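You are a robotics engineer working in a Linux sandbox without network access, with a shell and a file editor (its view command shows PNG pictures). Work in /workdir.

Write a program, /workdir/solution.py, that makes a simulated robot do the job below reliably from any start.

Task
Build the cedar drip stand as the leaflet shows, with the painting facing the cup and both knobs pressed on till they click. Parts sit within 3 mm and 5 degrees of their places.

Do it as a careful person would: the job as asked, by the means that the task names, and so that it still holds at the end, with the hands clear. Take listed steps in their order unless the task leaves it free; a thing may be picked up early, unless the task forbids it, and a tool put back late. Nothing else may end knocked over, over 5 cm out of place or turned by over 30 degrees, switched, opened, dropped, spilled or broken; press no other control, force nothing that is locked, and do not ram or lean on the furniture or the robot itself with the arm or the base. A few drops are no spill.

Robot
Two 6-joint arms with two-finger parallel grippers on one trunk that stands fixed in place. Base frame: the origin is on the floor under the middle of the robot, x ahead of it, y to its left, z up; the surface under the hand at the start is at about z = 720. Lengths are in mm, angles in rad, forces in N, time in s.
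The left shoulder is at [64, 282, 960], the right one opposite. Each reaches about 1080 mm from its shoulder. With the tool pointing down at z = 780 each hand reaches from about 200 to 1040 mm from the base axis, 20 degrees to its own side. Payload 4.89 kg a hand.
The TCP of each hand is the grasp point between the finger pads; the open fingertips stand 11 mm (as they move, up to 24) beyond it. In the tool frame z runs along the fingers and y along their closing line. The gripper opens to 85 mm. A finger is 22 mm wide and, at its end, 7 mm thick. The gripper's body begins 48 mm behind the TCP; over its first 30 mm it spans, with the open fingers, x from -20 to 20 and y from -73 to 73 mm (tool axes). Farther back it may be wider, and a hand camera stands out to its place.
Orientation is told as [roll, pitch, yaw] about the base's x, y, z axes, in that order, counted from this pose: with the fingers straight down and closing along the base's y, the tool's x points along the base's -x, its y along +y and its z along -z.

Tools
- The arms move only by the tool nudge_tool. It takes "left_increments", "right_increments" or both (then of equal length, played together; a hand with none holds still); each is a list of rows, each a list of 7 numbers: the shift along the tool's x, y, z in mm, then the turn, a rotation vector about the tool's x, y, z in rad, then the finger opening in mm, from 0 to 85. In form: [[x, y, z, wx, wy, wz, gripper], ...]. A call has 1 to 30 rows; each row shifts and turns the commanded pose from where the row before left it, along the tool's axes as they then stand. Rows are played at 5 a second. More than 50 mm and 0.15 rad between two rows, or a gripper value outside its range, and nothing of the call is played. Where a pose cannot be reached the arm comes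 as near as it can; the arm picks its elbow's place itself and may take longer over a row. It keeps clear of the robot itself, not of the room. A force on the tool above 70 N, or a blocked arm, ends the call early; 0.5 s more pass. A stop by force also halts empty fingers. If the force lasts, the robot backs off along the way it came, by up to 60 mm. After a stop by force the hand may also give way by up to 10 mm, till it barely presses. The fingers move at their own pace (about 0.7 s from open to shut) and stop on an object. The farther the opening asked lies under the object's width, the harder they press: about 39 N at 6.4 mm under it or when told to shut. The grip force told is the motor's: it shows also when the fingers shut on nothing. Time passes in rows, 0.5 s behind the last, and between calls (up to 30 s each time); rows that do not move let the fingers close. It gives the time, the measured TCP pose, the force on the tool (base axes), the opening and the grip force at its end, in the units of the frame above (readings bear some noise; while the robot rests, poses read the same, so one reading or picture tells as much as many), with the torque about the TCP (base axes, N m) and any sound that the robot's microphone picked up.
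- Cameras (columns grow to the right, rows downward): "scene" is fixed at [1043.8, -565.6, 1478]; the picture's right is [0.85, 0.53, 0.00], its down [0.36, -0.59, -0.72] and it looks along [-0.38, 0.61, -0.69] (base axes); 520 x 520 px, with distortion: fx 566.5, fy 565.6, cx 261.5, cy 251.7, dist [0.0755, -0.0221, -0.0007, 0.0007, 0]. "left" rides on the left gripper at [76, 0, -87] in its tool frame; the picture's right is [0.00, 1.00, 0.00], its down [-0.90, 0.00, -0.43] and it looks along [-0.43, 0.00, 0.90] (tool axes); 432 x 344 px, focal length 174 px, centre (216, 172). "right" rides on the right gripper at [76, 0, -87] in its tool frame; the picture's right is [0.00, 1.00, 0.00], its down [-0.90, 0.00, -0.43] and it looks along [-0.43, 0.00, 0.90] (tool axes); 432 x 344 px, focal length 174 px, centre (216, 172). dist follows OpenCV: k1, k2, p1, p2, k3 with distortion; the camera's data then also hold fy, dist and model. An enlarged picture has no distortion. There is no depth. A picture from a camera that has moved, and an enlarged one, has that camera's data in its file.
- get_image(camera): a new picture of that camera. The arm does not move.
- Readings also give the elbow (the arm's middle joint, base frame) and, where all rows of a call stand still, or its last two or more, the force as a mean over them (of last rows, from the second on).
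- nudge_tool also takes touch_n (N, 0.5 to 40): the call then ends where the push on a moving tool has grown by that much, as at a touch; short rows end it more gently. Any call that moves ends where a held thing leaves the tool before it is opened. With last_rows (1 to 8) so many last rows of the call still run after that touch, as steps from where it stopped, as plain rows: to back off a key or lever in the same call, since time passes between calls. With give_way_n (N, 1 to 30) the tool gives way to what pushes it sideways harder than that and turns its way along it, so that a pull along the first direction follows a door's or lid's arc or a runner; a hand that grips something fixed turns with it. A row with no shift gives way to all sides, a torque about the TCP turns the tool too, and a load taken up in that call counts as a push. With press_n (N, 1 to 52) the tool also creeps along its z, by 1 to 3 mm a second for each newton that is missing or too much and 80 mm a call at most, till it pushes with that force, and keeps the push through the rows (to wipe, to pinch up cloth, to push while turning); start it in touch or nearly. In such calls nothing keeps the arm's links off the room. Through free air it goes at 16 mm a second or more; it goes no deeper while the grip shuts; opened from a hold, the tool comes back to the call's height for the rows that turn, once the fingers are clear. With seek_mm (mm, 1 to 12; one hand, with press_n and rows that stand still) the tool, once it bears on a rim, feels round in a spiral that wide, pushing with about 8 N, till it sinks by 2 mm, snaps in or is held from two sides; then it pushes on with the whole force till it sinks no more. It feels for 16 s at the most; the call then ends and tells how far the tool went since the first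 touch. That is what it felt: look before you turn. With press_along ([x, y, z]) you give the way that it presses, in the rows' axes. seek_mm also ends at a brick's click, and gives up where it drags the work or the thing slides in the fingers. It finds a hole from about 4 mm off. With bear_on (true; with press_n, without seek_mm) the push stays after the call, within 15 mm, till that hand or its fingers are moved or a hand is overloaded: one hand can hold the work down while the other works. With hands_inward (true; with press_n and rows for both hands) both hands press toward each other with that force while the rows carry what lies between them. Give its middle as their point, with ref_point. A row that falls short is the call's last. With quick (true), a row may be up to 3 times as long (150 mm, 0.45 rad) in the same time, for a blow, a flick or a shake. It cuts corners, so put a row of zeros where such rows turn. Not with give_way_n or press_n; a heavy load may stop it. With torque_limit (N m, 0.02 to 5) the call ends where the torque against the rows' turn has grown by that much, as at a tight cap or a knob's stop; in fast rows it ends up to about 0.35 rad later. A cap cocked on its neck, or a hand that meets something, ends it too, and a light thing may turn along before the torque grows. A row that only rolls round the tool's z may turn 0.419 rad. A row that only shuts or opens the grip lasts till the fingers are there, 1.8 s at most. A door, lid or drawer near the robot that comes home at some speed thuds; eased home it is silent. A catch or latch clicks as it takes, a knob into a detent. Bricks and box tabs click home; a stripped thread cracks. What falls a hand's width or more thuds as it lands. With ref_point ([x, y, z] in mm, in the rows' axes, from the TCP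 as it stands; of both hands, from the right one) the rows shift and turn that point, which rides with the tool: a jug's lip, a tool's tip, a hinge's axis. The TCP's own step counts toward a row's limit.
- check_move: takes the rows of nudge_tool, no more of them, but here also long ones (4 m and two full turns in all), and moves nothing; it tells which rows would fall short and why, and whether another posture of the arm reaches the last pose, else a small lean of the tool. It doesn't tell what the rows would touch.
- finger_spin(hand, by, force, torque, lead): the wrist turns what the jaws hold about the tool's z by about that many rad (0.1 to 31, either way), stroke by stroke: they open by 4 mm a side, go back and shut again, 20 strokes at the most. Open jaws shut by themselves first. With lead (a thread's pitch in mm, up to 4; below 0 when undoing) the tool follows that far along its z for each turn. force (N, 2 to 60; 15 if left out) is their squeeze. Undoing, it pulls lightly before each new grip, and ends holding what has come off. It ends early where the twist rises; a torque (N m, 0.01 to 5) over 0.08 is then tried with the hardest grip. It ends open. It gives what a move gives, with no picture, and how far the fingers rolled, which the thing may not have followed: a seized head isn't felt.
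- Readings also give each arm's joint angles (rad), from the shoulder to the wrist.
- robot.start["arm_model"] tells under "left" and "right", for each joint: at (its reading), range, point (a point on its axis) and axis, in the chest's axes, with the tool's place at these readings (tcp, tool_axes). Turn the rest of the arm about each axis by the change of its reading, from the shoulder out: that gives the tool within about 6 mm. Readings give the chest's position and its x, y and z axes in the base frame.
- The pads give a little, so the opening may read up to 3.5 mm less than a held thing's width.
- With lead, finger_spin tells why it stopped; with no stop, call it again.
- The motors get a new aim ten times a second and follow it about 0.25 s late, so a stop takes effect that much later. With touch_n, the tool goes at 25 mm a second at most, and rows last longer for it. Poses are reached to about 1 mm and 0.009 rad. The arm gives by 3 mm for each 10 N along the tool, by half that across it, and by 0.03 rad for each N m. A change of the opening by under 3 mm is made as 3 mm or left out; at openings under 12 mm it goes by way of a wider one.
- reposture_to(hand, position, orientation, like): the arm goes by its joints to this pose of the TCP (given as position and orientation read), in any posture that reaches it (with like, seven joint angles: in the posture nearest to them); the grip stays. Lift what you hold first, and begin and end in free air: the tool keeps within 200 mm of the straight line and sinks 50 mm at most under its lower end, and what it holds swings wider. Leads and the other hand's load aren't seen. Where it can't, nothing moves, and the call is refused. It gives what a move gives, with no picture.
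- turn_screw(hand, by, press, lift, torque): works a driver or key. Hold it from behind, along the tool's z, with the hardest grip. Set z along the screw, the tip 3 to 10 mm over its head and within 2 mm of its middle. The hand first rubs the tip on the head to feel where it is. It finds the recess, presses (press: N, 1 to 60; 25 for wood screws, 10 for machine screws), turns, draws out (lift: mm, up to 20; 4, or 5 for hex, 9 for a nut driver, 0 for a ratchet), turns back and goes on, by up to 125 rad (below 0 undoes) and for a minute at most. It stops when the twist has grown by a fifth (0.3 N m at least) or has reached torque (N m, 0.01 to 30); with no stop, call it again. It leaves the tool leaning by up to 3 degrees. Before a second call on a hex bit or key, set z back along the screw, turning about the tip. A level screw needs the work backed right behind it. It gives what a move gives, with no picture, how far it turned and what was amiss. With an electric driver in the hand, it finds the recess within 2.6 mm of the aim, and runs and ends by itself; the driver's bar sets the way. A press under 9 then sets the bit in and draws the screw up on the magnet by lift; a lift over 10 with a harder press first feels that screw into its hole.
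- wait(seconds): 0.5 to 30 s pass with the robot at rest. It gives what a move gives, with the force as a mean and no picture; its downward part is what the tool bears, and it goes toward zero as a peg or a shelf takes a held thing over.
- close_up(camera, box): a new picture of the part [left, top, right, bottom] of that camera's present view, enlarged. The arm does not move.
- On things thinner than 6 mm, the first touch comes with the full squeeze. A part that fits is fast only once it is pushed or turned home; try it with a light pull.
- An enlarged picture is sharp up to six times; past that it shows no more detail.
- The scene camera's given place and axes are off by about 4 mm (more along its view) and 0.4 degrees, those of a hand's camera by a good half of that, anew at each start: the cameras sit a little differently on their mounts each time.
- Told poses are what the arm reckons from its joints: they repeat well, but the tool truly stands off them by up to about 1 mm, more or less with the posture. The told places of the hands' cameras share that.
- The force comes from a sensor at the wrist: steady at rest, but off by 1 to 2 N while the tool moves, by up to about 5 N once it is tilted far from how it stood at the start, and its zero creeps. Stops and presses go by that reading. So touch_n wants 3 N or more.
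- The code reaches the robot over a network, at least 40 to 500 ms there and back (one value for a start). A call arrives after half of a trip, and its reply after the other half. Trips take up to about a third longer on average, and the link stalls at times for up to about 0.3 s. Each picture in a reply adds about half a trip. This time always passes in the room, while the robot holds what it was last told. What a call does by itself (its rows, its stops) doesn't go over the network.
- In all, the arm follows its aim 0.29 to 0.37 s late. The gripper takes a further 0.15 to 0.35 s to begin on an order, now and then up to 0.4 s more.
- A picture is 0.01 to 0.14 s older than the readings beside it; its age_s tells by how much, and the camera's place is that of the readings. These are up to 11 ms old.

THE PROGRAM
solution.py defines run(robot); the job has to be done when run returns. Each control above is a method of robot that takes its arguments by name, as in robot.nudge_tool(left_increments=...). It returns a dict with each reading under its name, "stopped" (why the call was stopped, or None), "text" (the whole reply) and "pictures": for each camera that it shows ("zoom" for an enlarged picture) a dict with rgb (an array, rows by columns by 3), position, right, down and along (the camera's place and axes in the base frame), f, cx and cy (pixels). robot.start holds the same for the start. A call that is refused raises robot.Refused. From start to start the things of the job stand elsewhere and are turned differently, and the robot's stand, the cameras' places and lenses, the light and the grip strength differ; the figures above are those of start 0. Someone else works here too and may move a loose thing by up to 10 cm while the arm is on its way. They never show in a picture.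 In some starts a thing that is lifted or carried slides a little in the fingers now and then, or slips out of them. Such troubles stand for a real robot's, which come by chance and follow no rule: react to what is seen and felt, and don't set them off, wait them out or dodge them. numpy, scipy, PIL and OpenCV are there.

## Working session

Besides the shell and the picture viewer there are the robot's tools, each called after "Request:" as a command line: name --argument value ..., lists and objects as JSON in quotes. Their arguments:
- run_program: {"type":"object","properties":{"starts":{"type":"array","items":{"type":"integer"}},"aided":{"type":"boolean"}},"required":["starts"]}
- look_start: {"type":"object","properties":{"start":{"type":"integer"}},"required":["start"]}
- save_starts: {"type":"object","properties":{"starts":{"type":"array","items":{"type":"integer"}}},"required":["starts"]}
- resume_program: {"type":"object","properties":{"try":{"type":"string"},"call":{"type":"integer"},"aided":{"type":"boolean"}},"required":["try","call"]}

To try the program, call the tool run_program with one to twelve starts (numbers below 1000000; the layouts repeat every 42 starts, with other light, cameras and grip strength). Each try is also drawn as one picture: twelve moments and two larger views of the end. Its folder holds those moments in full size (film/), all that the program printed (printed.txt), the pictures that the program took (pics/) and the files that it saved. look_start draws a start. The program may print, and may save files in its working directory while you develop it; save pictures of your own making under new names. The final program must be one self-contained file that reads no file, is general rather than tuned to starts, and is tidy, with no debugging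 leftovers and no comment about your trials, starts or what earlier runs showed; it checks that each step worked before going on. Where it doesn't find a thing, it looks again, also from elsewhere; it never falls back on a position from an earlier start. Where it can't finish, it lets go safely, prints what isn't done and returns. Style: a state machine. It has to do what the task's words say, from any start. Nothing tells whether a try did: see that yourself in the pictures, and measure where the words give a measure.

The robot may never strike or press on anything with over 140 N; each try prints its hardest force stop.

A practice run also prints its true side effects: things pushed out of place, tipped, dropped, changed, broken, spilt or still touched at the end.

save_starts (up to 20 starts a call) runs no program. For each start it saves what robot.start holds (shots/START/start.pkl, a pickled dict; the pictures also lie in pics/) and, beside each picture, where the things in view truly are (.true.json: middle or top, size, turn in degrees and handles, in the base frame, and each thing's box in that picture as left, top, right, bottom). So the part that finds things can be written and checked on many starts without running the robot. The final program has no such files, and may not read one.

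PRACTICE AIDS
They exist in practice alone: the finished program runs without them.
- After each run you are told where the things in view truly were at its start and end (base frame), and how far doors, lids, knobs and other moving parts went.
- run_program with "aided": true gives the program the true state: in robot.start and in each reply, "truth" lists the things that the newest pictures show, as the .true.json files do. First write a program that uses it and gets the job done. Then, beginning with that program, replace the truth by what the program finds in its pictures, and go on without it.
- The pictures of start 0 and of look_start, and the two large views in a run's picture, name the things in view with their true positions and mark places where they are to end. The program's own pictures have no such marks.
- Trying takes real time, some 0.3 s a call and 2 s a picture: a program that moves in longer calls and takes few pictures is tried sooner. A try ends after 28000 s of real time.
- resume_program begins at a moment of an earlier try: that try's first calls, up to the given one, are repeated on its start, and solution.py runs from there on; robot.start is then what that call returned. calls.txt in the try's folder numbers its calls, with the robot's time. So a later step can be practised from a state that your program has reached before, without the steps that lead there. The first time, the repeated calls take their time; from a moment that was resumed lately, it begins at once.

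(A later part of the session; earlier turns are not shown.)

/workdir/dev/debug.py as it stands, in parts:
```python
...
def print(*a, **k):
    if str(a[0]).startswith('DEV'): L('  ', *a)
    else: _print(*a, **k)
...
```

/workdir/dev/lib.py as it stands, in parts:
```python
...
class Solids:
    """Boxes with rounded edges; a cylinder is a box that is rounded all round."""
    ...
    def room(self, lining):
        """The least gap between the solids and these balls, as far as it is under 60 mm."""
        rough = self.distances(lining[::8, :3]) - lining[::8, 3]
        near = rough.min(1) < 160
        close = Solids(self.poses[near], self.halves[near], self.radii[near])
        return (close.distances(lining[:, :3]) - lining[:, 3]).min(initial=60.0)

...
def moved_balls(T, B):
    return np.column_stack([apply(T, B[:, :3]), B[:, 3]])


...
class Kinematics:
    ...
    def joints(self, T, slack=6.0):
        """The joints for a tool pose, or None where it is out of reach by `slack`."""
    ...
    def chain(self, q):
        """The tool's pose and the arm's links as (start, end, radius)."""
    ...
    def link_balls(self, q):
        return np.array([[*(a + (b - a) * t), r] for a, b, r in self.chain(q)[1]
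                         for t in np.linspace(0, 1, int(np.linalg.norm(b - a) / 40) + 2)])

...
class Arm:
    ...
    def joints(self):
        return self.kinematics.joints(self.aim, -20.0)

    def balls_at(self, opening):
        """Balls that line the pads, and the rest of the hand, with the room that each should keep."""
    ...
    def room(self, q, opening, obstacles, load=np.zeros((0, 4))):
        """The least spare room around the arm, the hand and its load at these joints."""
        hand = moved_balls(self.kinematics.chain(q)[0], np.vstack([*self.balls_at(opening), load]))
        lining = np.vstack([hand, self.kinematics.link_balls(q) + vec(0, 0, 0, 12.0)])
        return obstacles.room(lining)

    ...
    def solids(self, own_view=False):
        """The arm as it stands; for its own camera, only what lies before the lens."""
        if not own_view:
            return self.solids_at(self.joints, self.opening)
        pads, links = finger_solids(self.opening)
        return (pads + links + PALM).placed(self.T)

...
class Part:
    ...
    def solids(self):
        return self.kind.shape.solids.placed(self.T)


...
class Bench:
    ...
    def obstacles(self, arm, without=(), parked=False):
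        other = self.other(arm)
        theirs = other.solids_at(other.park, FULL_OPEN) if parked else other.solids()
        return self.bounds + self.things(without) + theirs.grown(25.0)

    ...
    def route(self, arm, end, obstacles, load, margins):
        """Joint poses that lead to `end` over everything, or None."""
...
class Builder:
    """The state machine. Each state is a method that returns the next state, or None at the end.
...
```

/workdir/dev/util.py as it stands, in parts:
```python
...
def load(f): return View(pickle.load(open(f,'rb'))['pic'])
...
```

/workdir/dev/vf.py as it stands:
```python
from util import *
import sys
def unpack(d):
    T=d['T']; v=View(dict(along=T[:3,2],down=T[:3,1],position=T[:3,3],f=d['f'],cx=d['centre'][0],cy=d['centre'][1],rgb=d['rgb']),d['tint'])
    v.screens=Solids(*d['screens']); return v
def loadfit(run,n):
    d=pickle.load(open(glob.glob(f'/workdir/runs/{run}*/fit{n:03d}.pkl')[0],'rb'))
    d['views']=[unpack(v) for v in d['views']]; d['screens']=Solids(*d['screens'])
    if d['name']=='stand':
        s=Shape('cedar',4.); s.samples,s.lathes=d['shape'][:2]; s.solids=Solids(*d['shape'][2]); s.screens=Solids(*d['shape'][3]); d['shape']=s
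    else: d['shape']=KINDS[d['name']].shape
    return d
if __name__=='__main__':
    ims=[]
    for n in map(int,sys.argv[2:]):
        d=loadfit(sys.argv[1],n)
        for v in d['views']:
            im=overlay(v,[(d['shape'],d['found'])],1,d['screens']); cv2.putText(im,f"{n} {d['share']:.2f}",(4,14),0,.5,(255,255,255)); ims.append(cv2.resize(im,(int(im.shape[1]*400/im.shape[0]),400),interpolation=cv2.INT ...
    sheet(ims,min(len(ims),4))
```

```bash
cd /workdir/dev && cat > rb.py <<'EOF'
"""rebuild a Builder from a snapshot"""
from vf import *
class Fake:
    Refused=RuntimeError
    def __init__(s,start): s.start=start
def rebuild(run,call):
    s=pickle.load(open(f'/workdir/runs/{run}/snap{call}.pkl','rb'))
    b=Builder(Fake(s['start'])); be=b.bench
    for p,(T,done,seat) in zip(be.parts,s['parts']): p.T,p.done,p.seat=T,done,seat
    be.fixtures,be.bounds,be.middle,be.trays,be.bare_wood,be.site=Solids(*s['fixtures']),Solids(*s['bounds']),s['middle'],s['trays'],s['bare'],s['site']
    b.lookout.table=s['table']
    for a,v in zip(be.arms,s['arms']): a.mount,a.tint,a.aim,a.grip,a.calibrated=v
    return b
EOF
cat > p6.py <<'EOF'
from rb import *
b=rebuild('009_start13',98); be=b.bench; l,r=be.arms
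l.readings['left_opening']=72.8; l.grip=72.8; l.readings['right_opening']=24
l.aim=loadfit('009_start13',37)['views'][0].T@inv(l.mount); E=loadfit('009_start13',40)['views'][0].T@inv(l.mount)
P=loadfit('009_start13',41)['found']; be.parts[2].T=P
r.aim=P@[g for g in KINDS['post'].grasps if abs(g.T[:3,3]-(0,-12,113)).max()<1.5 and g.T[2,0]<-.9][0].T
print(l.aim[:3,3],E[:3,3],r.aim[:3,3]); print(l.joints,l.kinematics.joints(E))
js=be.route(l,l.kinematics.joints(E),be.obstacles(l),NO_LOAD,(30.,14.))
post=be.parts[1].solids()
for q in js:
    T=l.kinematics.chain(q)[0]
    print(q,T[:3,3],f'post hand {post.room(moved_balls(T,np.vstack(l.balls_at(72.8)))):.0f} links {post.room(l.kinematics.link_balls(q)):.0f}')
EOF
python p6.py
```

```text
[665.6 -50.2 871.5] [537.9 -93.2 890.3] [ 626.51 -180.55  879.84]
[-0.23  0.78  1.75  0.63 -0.89 -0.2 ] [-0.76  1.    1.71  0.36  0.39 -2.27]
[-0.23  0.83  1.75  0.63 -0.89 -0.2 ] [666.11 -50.32 895.68] post hand 27 links 60
[-0.23  0.87  1.75  0.63 -0.89 -0.2 ] [665.55 -50.19 919.86] post hand 28 links 60
[-0.23  0.92  1.75  0.63 -0.89 -0.2 ] [663.89 -49.81 943.99] post hand 31 links 60
[-0.23  0.96  1.75  0.63 -0.89 -0.2 ] [661.16 -49.17 968.01] post hand 46 links 60
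[-0.23  1.01  1.75  0.63 -0.89 -0.2 ] [657.36 -48.29 991.88] post hand 60 links 60
[-0.23  1.01  1.75  0.63 -0.89 -0.2 ] [657.36 -48.29 991.88] post hand 60 links 60
[-0.26  1.02  1.74  0.61 -0.82 -0.32] [651.65 -56.32 985.83] post hand 57 links 60
[-0.29  1.03  1.74  0.6  -0.75 -0.43] [645.36 -63.32 980.27] post hand 59 links 60
[-0.32  1.05  1.74  0.58 -0.67 -0.55] [638.54 -69.3  975.27] post hand 59 links 60
[-0.35  1.06  1.74  0.57 -0.6  -0.66] [631.27 -74.29 970.91] post hand 60 links 60
[-0.38  1.07  1.73  0.56 -0.53 -0.78] [623.6  -78.3  967.25] post hand 60 links 60
[-0.41  1.08  1.73  0.54 -0.46 -0.89] [615.59 -81.39 964.36] post hand 60 links 60
[-0.43  1.1   1.73  0.53 -0.39 -1.01] [607.32 -83.58 962.31] post hand 60 links 60
[-0.46  1.11  1.73  0.51 -0.32 -1.12] [598.82 -84.93 961.16] post hand 60 links 60
[-0.49  1.12  1.73  0.5  -0.25 -1.24] [590.16 -85.5  960.96] post hand 60 links 60
[-0.52  1.13  1.72  0.48 -0.18 -1.35] [581.38 -85.35 961.75] post hand 60 links 60
[-0.55  1.15  1.72  0.47 -0.11 -1.47] [572.53 -84.54 963.59] post hand 60 links 60
[-0.58  1.16  1.72  0.45 -0.04 -1.58] [563.64 -83.16 966.49] post hand 60 links 60
[-0.61  1.17  1.72  0.44  0.03 -1.7 ] [554.74 -81.28 970.51] post hand 60 links 60
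[-0.64  1.18  1.72  0.42  0.1  -1.81] [545.86 -78.98 975.65] post hand 60 links 60
[-0.67  1.2   1.71  0.41  0.18 -1.93] [537.   -76.34 981.93] post hand 60 links 60
[-0.7   1.21  1.71  0.39  0.25 -2.04] [528.18 -73.45 989.37] post hand 60 links 60
[-0.73  1.22  1.71  0.38  0.32 -2.16] [519.4  -70.4  997.95] post hand 60 links 60
[-0.76  1.23  1.71  0.36  0.39 -2.27] [ 510.64  -67.27 1007.68] post hand 60 links 60
[-0.76  1.23  1.71  0.36  0.39 -2.27] [ 510.64  -67.27 1007.68] post hand 60 links 60
[-0.76  1.19  1.71  0.36  0.39 -2.27] [517.64 -73.93 984.95] post hand 60 links 60
[-0.76  1.14  1.71  0.36  0.39 -2.27] [523.89 -79.87 961.8 ] post hand 60 links 60
[-0.76  1.1   1.71  0.36  0.39 -2.27] [529.35 -85.07 938.27] post hand 60 links 60
[-0.76  1.05  1.71  0.36  0.39 -2.27] [534.03 -89.51 914.42] post hand 60 links 60
[-0.76  1.    1.71  0.36  0.39 -2.27] [537.9 -93.2 890.3] post hand 60 links 60
```

```bash
cd /workdir && ls && wc -l src/*.py && cat mk.sh build.sh && cat src/80_builder.py
```

```text
__pycache__
bak
build.sh
dev
mk.sh
mont.py
pics
runs
shots
solution.py
src
start0
tab.py
   195 src/10_geometry.py
   240 src/20_shapes.py
   293 src/30_vision.py
   282 src/40_arm.py
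   178 src/50_parts.py
   311 src/60_bench.py
   231 src/70_lookout.py
   428 src/80_builder.py
  2158 total
#!/bin/bash
# usage: mk.sh [STOP_AFTER] [RESUME]
cd /workdir; ./build.sh
{ cat dev/lib.py; echo; echo "STOP_AFTER='$1'; RESUME='$2'"; echo "STATES='start next_step locate choose_way grasp carry set_down align insert release press check recover give_up inspect finish'.split()"; cat dev/debug.py; } > solution.py
python -m py_compile solution.py && python -m pyflakes dev/lib.py 2>/dev/null; true
#!/bin/bash
cd /workdir; cat src/*.py > dev/lib.py


# ---------------------------------------------------------------- the job

MOST_SETBACKS, MOST_GRASPS = 8, 8
PROBES = [about(EZ, 137 * k) @ EX * size for k, size in enumerate((0, 0, 0.7, 0.9, 1.1, 1.3))]


class Builder:
    """The state machine. Each state is a method that returns the next state, or None at the end.

    part    the part at hand
    plan    how it is being moved; `seat` is the plan's goal in the stand's frame
    hold    its pose in the tool's frame, while it is held; `source` is where it was taken from
    escape  a pose to which the working hand can retreat in a straight line, while it is among things
    """

    def __init__(self, robot):
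        readings = dict(robot.start)
        self.troubles = Setback, robot.Refused
        self.bench = Bench([Arm(robot, name, readings) for name in HANDS])
        self.lookout = Lookout(self.bench)
        self.part = self.plan = self.seat = self.hold = self.source = self.escape = None
        self.setbacks = self.misses = self.probes = self.inspections = 0

    def run(self):
        state = self.start
        while state:
            try:
                state = state()
            except self.troubles as trouble:
                print(f"setback with the {self.part.name if self.part else 'bench'}: {trouble}")
                self.setbacks += 1
                state = self.recover if self.setbacks <= MOST_SETBACKS else self.give_up

    # ---- helpers

    @property
    def arm(self):
        return self.plan.arm

    @property
    def due(self):
        return next((part for part in self.bench.parts if not part.done), None)

    @property
    def goal(self):
        return self.bench.base.T @ self.seat if self.plan.mating else self.plan.goal

    @property
    def standoff(self):
        """The height from which the held part comes down to its goal."""
        kind = self.part.kind
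        return kind.entry + STANDOFF if self.plan.mating else self.bench.lift(self.part, self.goal)

    @property
    def short(self):
        """How far the held part is above its goal."""
        return (self.arm.T @ self.hold)[2, 3] - self.goal[2, 3]

    @property
    def clicked(self):
        """Whether a click was heard since the part was taken."""
        return any(arm.heard_click for arm in self.bench.arms)

    def adopt(self, plan):
        self.plan = plan
        self.seat = inv(self.bench.base.T) @ plan.goal if plan.mating else None

    def tool_goal(self, height=0.0):
        """The tool's pose that brings the held part this far above its goal."""
        return raised(self.goal @ inv(self.hold), height)

    def present_pick(self):
        grasp = self.plan.grasp
        return [(self.arm, Grasp(inv(self.hold), grasp.width, 0.0, (grasp.opening - grasp.width) / 2), 0.0)]

    def check_hold(self):
        if not self.arm.grips:
            raise Setback("it has slipped out of the fingers")

    def glide(self, T, touch=5.0, step=2.5):
        """Go straight to T slowly; tells whether something was touched on the way."""
        return bool(self.arm.play([T], step=step, touch_n=touch)["stopped"])

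    def way_ahead(self):
        """The room that the working arm needs to set its part down and back off."""
        arm, P = self.arm, self.tool_goal()
        poses = [raised(P, h) for h in np.linspace(0, self.standoff, 3)] + [backed(P, APPROACH)]
        joints = [arm.kinematics.joints(T, 0.0) for T in poses]
        return sum((arm.solids_at(q, self.plan.grasp.opening) for q in joints if q is not None), Solids()).grown(15.0)

    def fit_in_fingers(self, views, spread):
        """Fit the held part, which may have slid between the pads and turned about the line through them."""
        kind, grip = self.part.kind, inv(self.hold)
        axes, spin = grip[:3, :3], vec(1, 1, 0.01 if kind.round else 1)[:, None]
        subject = self.bench.subject(self.part)
        starts = [self.arm.T @ pose(about(EY, angle * spread)) @ self.hold for angle in (0, -12, 12)]
        near = subject.fit(views, 3.0, spin * axes * 2.0, grip[:3, 3])
        far = subject.fit(views, axes * (9, 4, 9) * spread, spin * axes * (3, 9, 5) * spread, grip[:3, 3], starts)
        return far if far.worth() > near.worth() + 0.04 * near.count else near

    def glance_at_hold(self):
        """See by the hand's own camera how the part lies in the fingers."""
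        part, arm = self.part, self.arm
        part.T = arm.T @ self.hold
        view = self.lookout.picture(arm, Sight(apply(part.T, part.kind.corners), 20.0, [self.bench.subject(part)]))
        found = self.fit_in_fingers([view], 0.6)
        if found.good:
            self.hold = inv(arm.T) @ found.T

    def measure_hold(self, rough):
        """See the held part and the stand in the same pictures, and so where the one is to the other."""
        bench, part, arm, kind = self.bench, self.part, self.arm, self.part.kind
        part.T = arm.T @ self.hold
        points = np.vstack([apply(part.T, kind.corners if rough else kind.joint),
                            apply(raised(self.goal, kind.entry - 12), kind.joint)])
        sight = Sight(points, 18.0 if rough else 12.0, [bench.subject(part), bench.stand()])
        views = self.lookout.two_views(sight, [bench.other(arm)], 35.0, self.way_ahead())
        views = self.lookout.anchor(views, sight.centre, 6.0 if rough else 2.0)
        self.check_hold()
        if not views:
            raise Setback("the stand is not where it was")
        found = None
        if not rough:
            found = bench.subject(part).fit(views, 2.0, (1, 1, 0.01 if kind.round else 1), kind.joint.mean(0))
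        if not found or not found.good:
            found = self.fit_in_fingers(views, 1.0)
        if not found.good:
            raise Setback("it is not made out in the fingers")
        self.hold, part.T = inv(arm.T) @ found.T, found.T

    def misfit(self, part, views, proud=0.0):
        """How far a part is off its seat in these views, in tolerances, and its fit."""
        kind, part.T = part.kind, self.bench.base.T @ part.seat
        found = self.bench.subject(part).fit(views, (4, 4, 4 + proud / 2), (3, 3, 0.01 if kind.round else 3), kind.middle)
        sunk = raised(found.T, -np.clip(found.T[2, 3] - part.T[2, 3], 0, proud))
        distance, degrees = gap(*(T @ pose(p=kind.middle) for T in (sunk, part.T)))
        return max(distance / 2.5, degrees / (8.0 if proud else 4.0)), found

    def sits(self, part, proud=0.0):
        """Whether the part is seen in its seat, or up to `proud` above; in doubt it is looked at from elsewhere."""
        bench = self.bench
        for attempt in range(3):
            part.T = bench.base.T @ part.seat
            sight = Sight(apply(part.T, part.kind.corners), 16.0, [bench.subject(part), bench.stand(part)])
            views = self.lookout.two_views(sight, [bench.other(self.arm), self.arm], 40.0, anew=attempt > 0)
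            offset, found = self.misfit(part, self.lookout.anchor(views, sight.centre, 5.0, part), proud)
            print(f"DEV sits {part.name} {offset:.2f} {found.share:.2f}", (inv(part.T) @ found.T)[:3, 3].round(1))
            if found.good:
                part.T = found.T
                if offset < 1:
                    return True
            self.lookout.vary()
        return False

    # ---- states

    def start(self):
        """Look over the table and choose where the stand is to be built."""
        bench, lookout = self.bench, self.lookout
        for arm in bench.arms:
            arm.play([raised(arm.aim, max(1070 - arm.aim[2, 3], 0))], FULL_OPEN)
        lookout.survey(bench.arms)
        if not lookout.find_fixtures():
            raise Setback("the trays are not found")
        lookout.place_parts(bench.parts)
        bench.choose_site()
        return self.next_step

    def next_step(self):
        self.part = self.bench.on_the_site() or self.due
        return self.locate if self.part else self.inspect

    def locate(self):
        """Find the part: where it was last seen, else wherever new wide pictures suggest."""
        part, lookout = self.part, self.lookout
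        if part.T is not None and lookout.examine(part, part.T):
            return self.choose_way
        if not lookout.fresh:
            lookout.survey(self.bench.arms)
        if any(lookout.examine(part, guess) for guess in lookout.guesses(part)):
            return self.choose_way
        raise Setback("it is not found")

    def choose_way(self):
        """Straight to its seat, else by a stop on the way; a part that is not due is only put aside."""
        bench, part, seen = self.bench, self.part, self.part.T
        if part.kind is KINDS["knob"] and self.plan and gap(pose(p=seen[:3, 3]), pose(p=bench.seats(part)[0][:3, 3]))[0] < 7:
            return self.press
        if part.grasped >= MOST_GRASPS:
            return self.give_up
        plan = (part is self.due and bench.direct_or_twin(part)) or bench.indirect(part)
        if plan:
            self.adopt(plan)
            return self.grasp if part.T is seen else self.locate
        hindrance = bench.hindrance(part) if part is self.due else None
        if not hindrance:
            raise Setback("no grasp is found for it")
        self.part = hindrance
        return self.locate

    def grasp(self):
        bench, part, arm, grasp = self.bench, self.part, self.arm, self.plan.grasp
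        G = part.T @ grasp.T
        self.lookout.fresh, self.misses = False, 0
        arm.heard_click = bench.other(arm).heard_click = False
        bench.park(bench.other(arm))
        bench.go(arm, backed(G, APPROACH), grasp.opening)
        subject = bench.subject(part)
        view = self.lookout.picture(arm, Sight(apply(part.T, part.kind.corners), 12.0, [subject]))
        found = subject.fit([view], 2.0, 1.0, part.kind.middle)
        self.source, self.escape = part.T, arm.aim
        if found.count > 40 and (not found.good or gap(found.T @ grasp.T, G)[0] > 4):
            raise Setback("it is no longer where it was")
        part.grasped += 1
        if part is bench.base:
            if not self.glide(raised(G, -8), 3.0) or abs(arm.T[2, 3] - G[2, 3] + 4) > 3:
                raise Setback("the fingers do not meet its top face")
            arm.play([raised(arm.aim, arm.T[2, 3] + 3.5 - arm.aim[2, 3])])
        elif self.glide(G, step=4.0) and gap(arm.T, G)[0] > 3:
            raise Setback("the fingers meet something on their way to it")
        arm.set_fingers(grasp.width - 9)
        if abs(arm.opening - grasp.width + 1) > 4:
            raise Setback("the fingers do not shut on it as they should")
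        self.hold, self.escape = inv(grasp.T), raised(arm.aim, bench.lift(part, self.source))
        arm.play([self.escape], step=12.0)
        self.check_hold()
        self.glance_at_hold()
        return self.carry

    def carry(self):
        bench, part, arm = self.bench, self.part, self.arm
        part.T, self.escape, self.probes = None, None, 0
        bench.go(arm, self.tool_goal(self.standoff), None, moved_balls(self.hold, part.kind.balls),
                 (5.0,) if part is bench.base else (30.0, 14.0))
        self.check_hold()
        self.escape = arm.aim
        return self.align if self.plan.mating else self.set_down

    def set_down(self):
        self.glance_at_hold()
        self.glide(self.tool_goal(self.standoff), step=6.0)
        self.glide(self.tool_goal(-6), 4.0)
        self.check_hold()
        if self.short > 6:
            raise Setback("something is in the way where it is to be set down")
        return self.release

    def align(self):
        """Bring the held part true over its seat, by sight."""
        bench, part = self.bench, self.part
        self.measure_hold(rough=True)
        if max(gap(inv(self.hold), self.plan.grasp.T)) > 5:
            goals = [self.goal @ at(0, 0, 0, spin) for spin in sorted(part.kind.spins, key=lambda a: abs(wrap(a)))]
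            plan = bench.plan(part, self.present_pick(), goals, True, 0.0)
            if not plan:
                raise Setback("it has slid too far in the fingers")
            plan.final = self.plan.final
            self.adopt(plan)
            return self.carry
        self.arm.play([self.tool_goal(self.standoff)], step=20.0)
        self.escape = self.arm.aim
        if self.glide(self.tool_goal(part.kind.entry + 8), step=4.0):
            self.check_hold()
            raise Setback("it meets something above its seat")
        self.measure_hold(rough=False)
        return self.insert

    def insert(self):
        """Lower the part into its seat; where it stands on the rim, lift it, look again and try beside."""
        arm, kind = self.arm, self.part.kind
        inside = kind.entry - 2.0
        home = 4.0 if kind is KINDS["knob"] else min(inside, 1.8)
        arm.reach(shifted(self.tool_goal(kind.entry + 2), PROBES[self.probes]))
        for touch in (6.0, 10.0, 15.0):
            self.glide(raised(arm.aim, arm.T[2, 3] - arm.aim[2, 3] - self.short - 5), touch)
            self.check_hold()
            print(f"DEV short {self.short:.1f}")
            if not home < self.short < inside:
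                break
        if self.short < min(inside, 6.0):
            return self.release
        self.probes += 1
        if self.probes == len(PROBES):
            raise Setback("it does not go into its seat")
        arm.play([raised(arm.aim, kind.entry + 8 - self.short)], step=6.0)
        self.measure_hold(rough=False)
        return self.insert

    def release(self):
        arm, part = self.arm, self.part
        part.T, self.hold, self.escape = arm.T @ self.hold, None, backed(arm.aim, APPROACH)
        arm.set_fingers(self.plan.grasp.opening)
        arm.play([self.escape], step=12.0)
        self.escape = None
        if not self.plan.final:
            return self.next_step
        return self.press if part.kind is KINDS["knob"] else self.check

    def press(self):
        """Push the knob down with the shut fingertips, harder and harder, till it clicks."""
        bench, part = self.bench, self.part
        if not self.sits(part, proud=7.0):
            raise Setback("it is not on its pin")
        ball, options = apply(part.T, (0, 0, KNOB_HEIGHT - BALL_RADIUS)), []
        obstacles = {arm: bench.obstacles(arm, [part], parked=True) for arm in bench.arms}
        for arm, tilt, azimuth, roll in itertools.product(bench.arms, (0, 10, 20, 30), range(0, 360, 45), (0, 90, 180, 270)):
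            R = frame(*slanted(azimuth, tilt)) @ about(EZ, roll)
            T = pose(R, ball - R[:, 2] * (BALL_RADIUS + fingertip(0)))
            cost = tilt / 15 + arm.ease([raised(T, 30), raised(T, -12)], 0.0, obstacles[arm])
            if cost < np.inf:
                options.append((cost + 0.03 * abs(arm.kinematics.joints(T) - arm.joints).max(), arm, T))
        if not options:
            raise Setback("no hand can press it")
        _, arm, T = min(options, key=lambda option: option[0])
        self.plan.arm = arm
        bench.park(bench.other(arm))
        bench.go(arm, raised(T, 30), 0.0)
        self.escape = arm.aim
        if not self.glide(raised(T, -8), 4.0):
            raise Setback("the fingertips do not meet it")
        for force in (20.0, 35.0, 52.0, 52.0):
            arm.play([arm.aim] * 10, press_n=force, press_along=[*map(float, arm.aim[:3, :3].T @ -EZ)])
            print("DEV pressed", force, (arm.T[:3, 3] - T[:3, 3]).round(1), self.clicked)
            if self.clicked:
                break
        arm.play([self.escape], step=12.0)
        self.escape = None
        return self.check

    def check(self):
        """See whether the part sits where it should."""
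        bench, part = self.bench, self.part
        if part is bench.base:
            if not self.lookout.examine(part, part.T):
                raise Setback("it is lost from sight")
            distance, degrees = gap(part.T, bench.site)
            if distance < 8 and degrees < 4 and tilt_of(part.T) < 1.5:
                part.T, part.done = at(*part.T[:2, 3], TABLE + BASE_HEIGHT, yaw_of(part.T)), True
        elif not self.sits(part):
            raise Setback("it does not sit in its place")
        elif part.kind is KINDS["knob"] and not self.clicked and (inv(bench.base.T @ part.seat) @ part.T)[2, 3] > 1.1:
            raise Setback("it has not clicked")
        else:
            part.done = True
        if part.done:
            self.setbacks = 0
        return self.next_step

    def inspect(self):
        """Look the finished stand over once more."""
        bench = self.bench
        loose = [part for part in bench.parts if part.kind.colour != "cedar"]
        sight = Sight(apply(bench.base.T, corners((-70, 70), (-90, 30), (0, 200))), 10.0, list(map(bench.subject, loose)))
        views = self.lookout.anchor(self.lookout.two_views(sight, bench.arms, 30.0), sight.centre, 6.0)
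        self.inspections += 1
        for part in loose:
            offset, found = self.misfit(part, views)
            print(f"DEV inspect {part.name} {offset:.2f} {found.share:.2f}")
            if not (found.good and offset < 1) and not self.sits(part):
                self.part, part.done = part, False
                if self.inspections > 2:
                    return self.give_up
                raise Setback("it has left its place")
        return self.finish

    def finish(self):
        for arm in self.bench.arms:
            self.bench.park(arm)
        print("the drip stand is built")
        return None

    def retreat(self):
        """Take the working hand out from among the things, with its part if it still has it."""
        if self.hold is not None and not self.arm.grips:
            self.hold, self.part.T = None, None
        if self.escape is not None:
            if self.hold is None and self.arm.grips:
                self.arm.set_fingers(self.arm.opening + 12)
            self.arm.play([self.escape], step=8.0)
            self.escape = None
        if self.hold is not None:
            self.part.T = self.arm.T @ self.hold

    def way_back(self):
        plan = Plan(self.arm, self.plan.grasp, self.source, 0.0, False)
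        plan.final = False
        return plan

    def recover(self):
        """Get clear and take stock. A part that is still held is tried once more, then set down."""
        bench, lookout = self.bench, self.lookout
        self.retreat()
        lookout.vary()
        if bench.site is None:
            return self.start
        lookout.survey(bench.arms if self.hold is None else [bench.other(self.arm)])
        if bench.base.done:
            lookout.find_stand()
        if self.hold is None:
            lookout.place_parts([part for part in bench.parts if not part.done and part is not self.part])
            return self.next_step
        lookout.fresh = False
        self.misses += 1
        if self.misses > 1:
            self.adopt(bench.indirect(self.part, self.present_pick()) or self.way_back())
        return self.carry

    def give_up(self):
        """Set down what is held, take the hands away and tell what is left to do."""
        with contextlib.suppress(*self.troubles):
            self.retreat()
            if self.hold is not None:
                self.adopt(self.way_back())
                with contextlib.suppress(*self.troubles):
                    self.carry()
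                self.glide(raised(self.arm.aim, TABLE - self.arm.aim[2, 3]), 4.0)
                self.release()
        for arm in self.bench.arms:
            with contextlib.suppress(*self.troubles):
                self.bench.park(arm)
        print("not done:", ", ".join(part.name for part in self.bench.parts if not part.done) or "the last look")
        return None


def run(robot):
    Builder(robot).run()
```

```bash
cd /workdir && cat dev/exp2.py && cat dev/debug.py && cat dev/lg.sh
```

```text
def corners_now(b,side=0):
    c=apply(inv(b.goal)@b.arm.T@b.hold,[(-55,3*side,0),(55,3*side,0)]); return vec(c[:,0].mean(),c[0,1],c[1,1],c[0,2]-160,c[1,2]-160)
def exp_insert(b):
    arm=b.arm
    for side,lean,off in ((1,25,(0,0)),(1,25,(0,1.0)),(1,25,(0,-1.5)),(-1,25,(0,0)),(-1,25,(0.5,1.2)),(-1,18,(0,0)),(1,18,(0,0))):
        b.bench.park(b.bench.other(arm))
        def P(angle,y,z):
            return b.goal@pose(about(EX,-side*angle),(off[0],off[1]+side*y,160+z))@at(0,-3*side,0)@inv(b.hold)
        arm.play([P(a,1.2,5) for a in np.linspace(0,lean,5)])
        arm.reach(P(lean,1.2,2))
        L('BEFORE',side,lean,off,corners_now(b,side))
        b.glide(P(lean,1.2,-5),3.0,1.0)
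        L('TOUCH',corners_now(b,side))
        z=corners_now(b,side)[3:].mean()
        path=[P(lean,4.5,z+.6)]+[P(lean*(1-t),4.5+t*.9,z+.6-2.5*t) for t in np.linspace(0,1,12)[1:]]
        r=arm.play(path,step=4.0,touch_n=5.0)
        L('UPRIGHT',corners_now(b,side),r['stopped'] and r['stopped'][:20],arm.reading('ft_force'))
        b.glide(P(0,5.0,-10),5.0,2.0)
        if b.short<153: b.glide(P(0,3.0,-30),5.0,3.0)
        L('END',corners_now(b),arm.reading('ft_force'))
        arm.play([raised(arm.aim,168-b.short)],step=6.0)
        b.measure_hold(rough=False)
        L('AFTER',corners_now(b))
    return None
Builder.insert=exp_insert


# ======================================================= development wrapper
import pickle, time, os, traceback, sys
np.set_printoptions(suppress=True, precision=2, linewidth=200)
DEV = dict(n=0, calls=0, log=open('log.txt', 'w'), fits=0)
import builtins
def L(*a): builtins.print(*a, file=DEV['log'], flush=True)
_print = builtins.print
def print(*a, **k):
    if str(a[0]).startswith('DEV'): L('  ', *a)
    else: _print(*a, **k)
def _show(T): return 'None' if T is None else f'{T[:3,3].round(1)} yaw {yaw_of(T):.1f} z {T[:3,2].round(3)}'
def _pack(v): return dict(rgb=v.rgb.astype(np.uint8), T=v.T.copy(), f=v.f, centre=v.centre, screens=(v.screens.poses, v.screens.halves, v.screens.radii), tint=getattr(v, 'tint', (0, 0)))
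_balance = View.balance
def balance(self, tint):
    self.tint = np.add(getattr(self, 'tint', (0, 0)), tint); _balance(self, tint)
View.balance = balance
_sfit = Subject.fit
def sfit(self, views, shift, angle, pivot, starts=None):
    t = time.process_time(); f = _sfit(self, views, shift, angle, pivot, starts); DEV['fits'] += 1
    name = next((k for k, v in KINDS.items() if v.shape is self.shape), 'stand')
    d = inv(self.T) @ f.T
    L(f'   fit#{DEV["fits"]} {name} views {len(views)} share {f.share:.2f} n {f.count} moved {apply(d, pivot) - pivot} {np.degrees(turn_of(d[:3,:3]))} {time.process_time()-t:.1f}s')
    sh = self.shape
    pickle.dump(dict(name=name, views=[_pack(v) for v in views], T=self.T, found=f.T, share=f.share, shift=shift, angle=angle, pivot=pivot, starts=starts,
                     screens=(self.screens.poses, self.screens.halves, self.screens.radii),
                     shape=None if name != 'stand' else (sh.samples, sh.lathes, (sh.solids.poses, sh.solids.halves, sh.solids.radii), (sh.screens.poses, sh.screens.halves, sh.screens.radii))),
                open(f'fit{DEV["fits"]:03d}.pkl', 'wb'))
    return f
Subject.fit = sfit
_survey = Lookout.survey
def survey(self, *a, **k):
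    _survey(self, *a, **k); DEV['n'] += 1
    pickle.dump([_pack(v) for v in self.overview], open(f'survey{DEV["n"]}.pkl', 'wb'))
Lookout.survey = survey
class Spy:
    def __init__(s, r): s.r = r; s.start = r.start; s.Refused = r.Refused
    def __getattr__(s, k):
        def call(**kw):
            DEV['calls'] += 1; out = getattr(s.r, k)(**kw)
            if k not in ('close_up', 'get_image'):
                h = 'left' if 'left_increments' in kw else 'right'; rows = kw.get(h + '_increments', [])
                opts = {a: b for a, b in kw.items() if 'incr' not in a and 'along' not in a}
                extra = {a: b for a, b in out.items() if 'sound' in a or 'hear' in a}
                L(f'  {DEV["calls"]} t={out.get("clock")} {k[:5]} {h[0]} n={len(rows)} {opts or ""} p={np.array(out[h+"_position"])} F={np.array(out[h+"_ft_force"])} o={out[h+"_opening"]} {(out["stopped"] or "")[:110]} {extra or ""}')
            return out
        return call
def _snapshot(b):
    be = b.bench; S = lambda s: (s.poses, s.halves, s.radii)
    return dict(parts=[(p.T, p.done, p.seat) for p in be.parts], fixtures=S(be.fixtures), bounds=S(be.bounds), middle=be.middle, trays=be.trays, bare=be.bare_wood, site=be.site,
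                arms=[(a.mount, a.tint, a.aim, a.grip, a.calibrated) for a in be.arms], table=b.lookout.table, start={k: v for k, v in be.arms[0].robot.start.items() if k != 'truth'}, calls=DEV['calls'])
def _restore(b, s):
    be = b.bench
    for p, (T, done, seat) in zip(be.parts, s['parts']): p.T, p.done, p.seat = T, done, seat
    be.fixtures, be.bounds, be.middle, be.trays, be.bare_wood, be.site = Solids(*s['fixtures']), Solids(*s['bounds']), s['middle'], s['trays'], s['bare'], s['site']
    b.lookout.table = s['table']; b.plan = Plan(be.arms[0], None, None, 0, False)
    for a, v in zip(be.arms, s['arms']): a.mount, a.tint, a.aim, a.grip, a.calibrated = v
def _wrap(name):
    f = getattr(Builder, name)
    def g(self):
        L(f'== {name} [{self.part.name if self.part else ""}] call {DEV["calls"]} cpu {time.process_time():.0f}')
        if name == 'next_step':
            pickle.dump(_snapshot(self), open(f'snap{DEV["calls"]}.pkl', 'wb'))
            if STOP_AFTER and any(p.done and p.name == STOP_AFTER for p in self.bench.parts): return None
        try: out = f(self)
        except Setback as e: L('!! SETBACK', e); raise
        if name == 'start':
            for p in self.bench.parts: L('   ', p.name, _show(p.T))
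            L('    site', _show(self.bench.site))
        if name == 'locate': L('    at', _show(self.part.T))
        if name == 'choose_way' and self.plan:
            p = self.plan; L(f'    plan {p.arm.name} cost {p.cost:.2f} final {p.final} mating {p.mating} grasp {p.grasp.T[:3,3].round()} z {p.grasp.T[:3,2].round(2)} x {p.grasp.T[:3,0].round(2)} goal {_show(p.goal)}')
        return out
    setattr(Builder, name, g)
for _n in STATES: 
    if hasattr(Builder, _n): _wrap(_n)
def run(robot):
    spy = Spy(robot)
    if RESUME:
        s = pickle.load(open(RESUME, 'rb')); now = dict(robot.start); spy.start = s['start']; DEV['calls'] = s['calls']
        b = Builder(spy); b.bench.arms[0].note(robot.wait(seconds=0.5)); DEV['calls'] += 1; _restore(b, s); b.start, real = b.next_step, b.start
    else: b = Builder(spy)
    try: b.run()
    except Exception: L(traceback.format_exc()); print(traceback.format_exc()[-600:])
    L('END calls', DEV['calls'], 'cpu', time.process_time())
#!/bin/bash
# lg.sh RUN FROM TO : brief log
sed -n "/$2/,/$3/p" /workdir/runs/$1/log.txt | sed 's/ stopped in row \([0-9]*\).*/ STOP\1/; s/  */ /g' | cut -c1-${W:-130}
```

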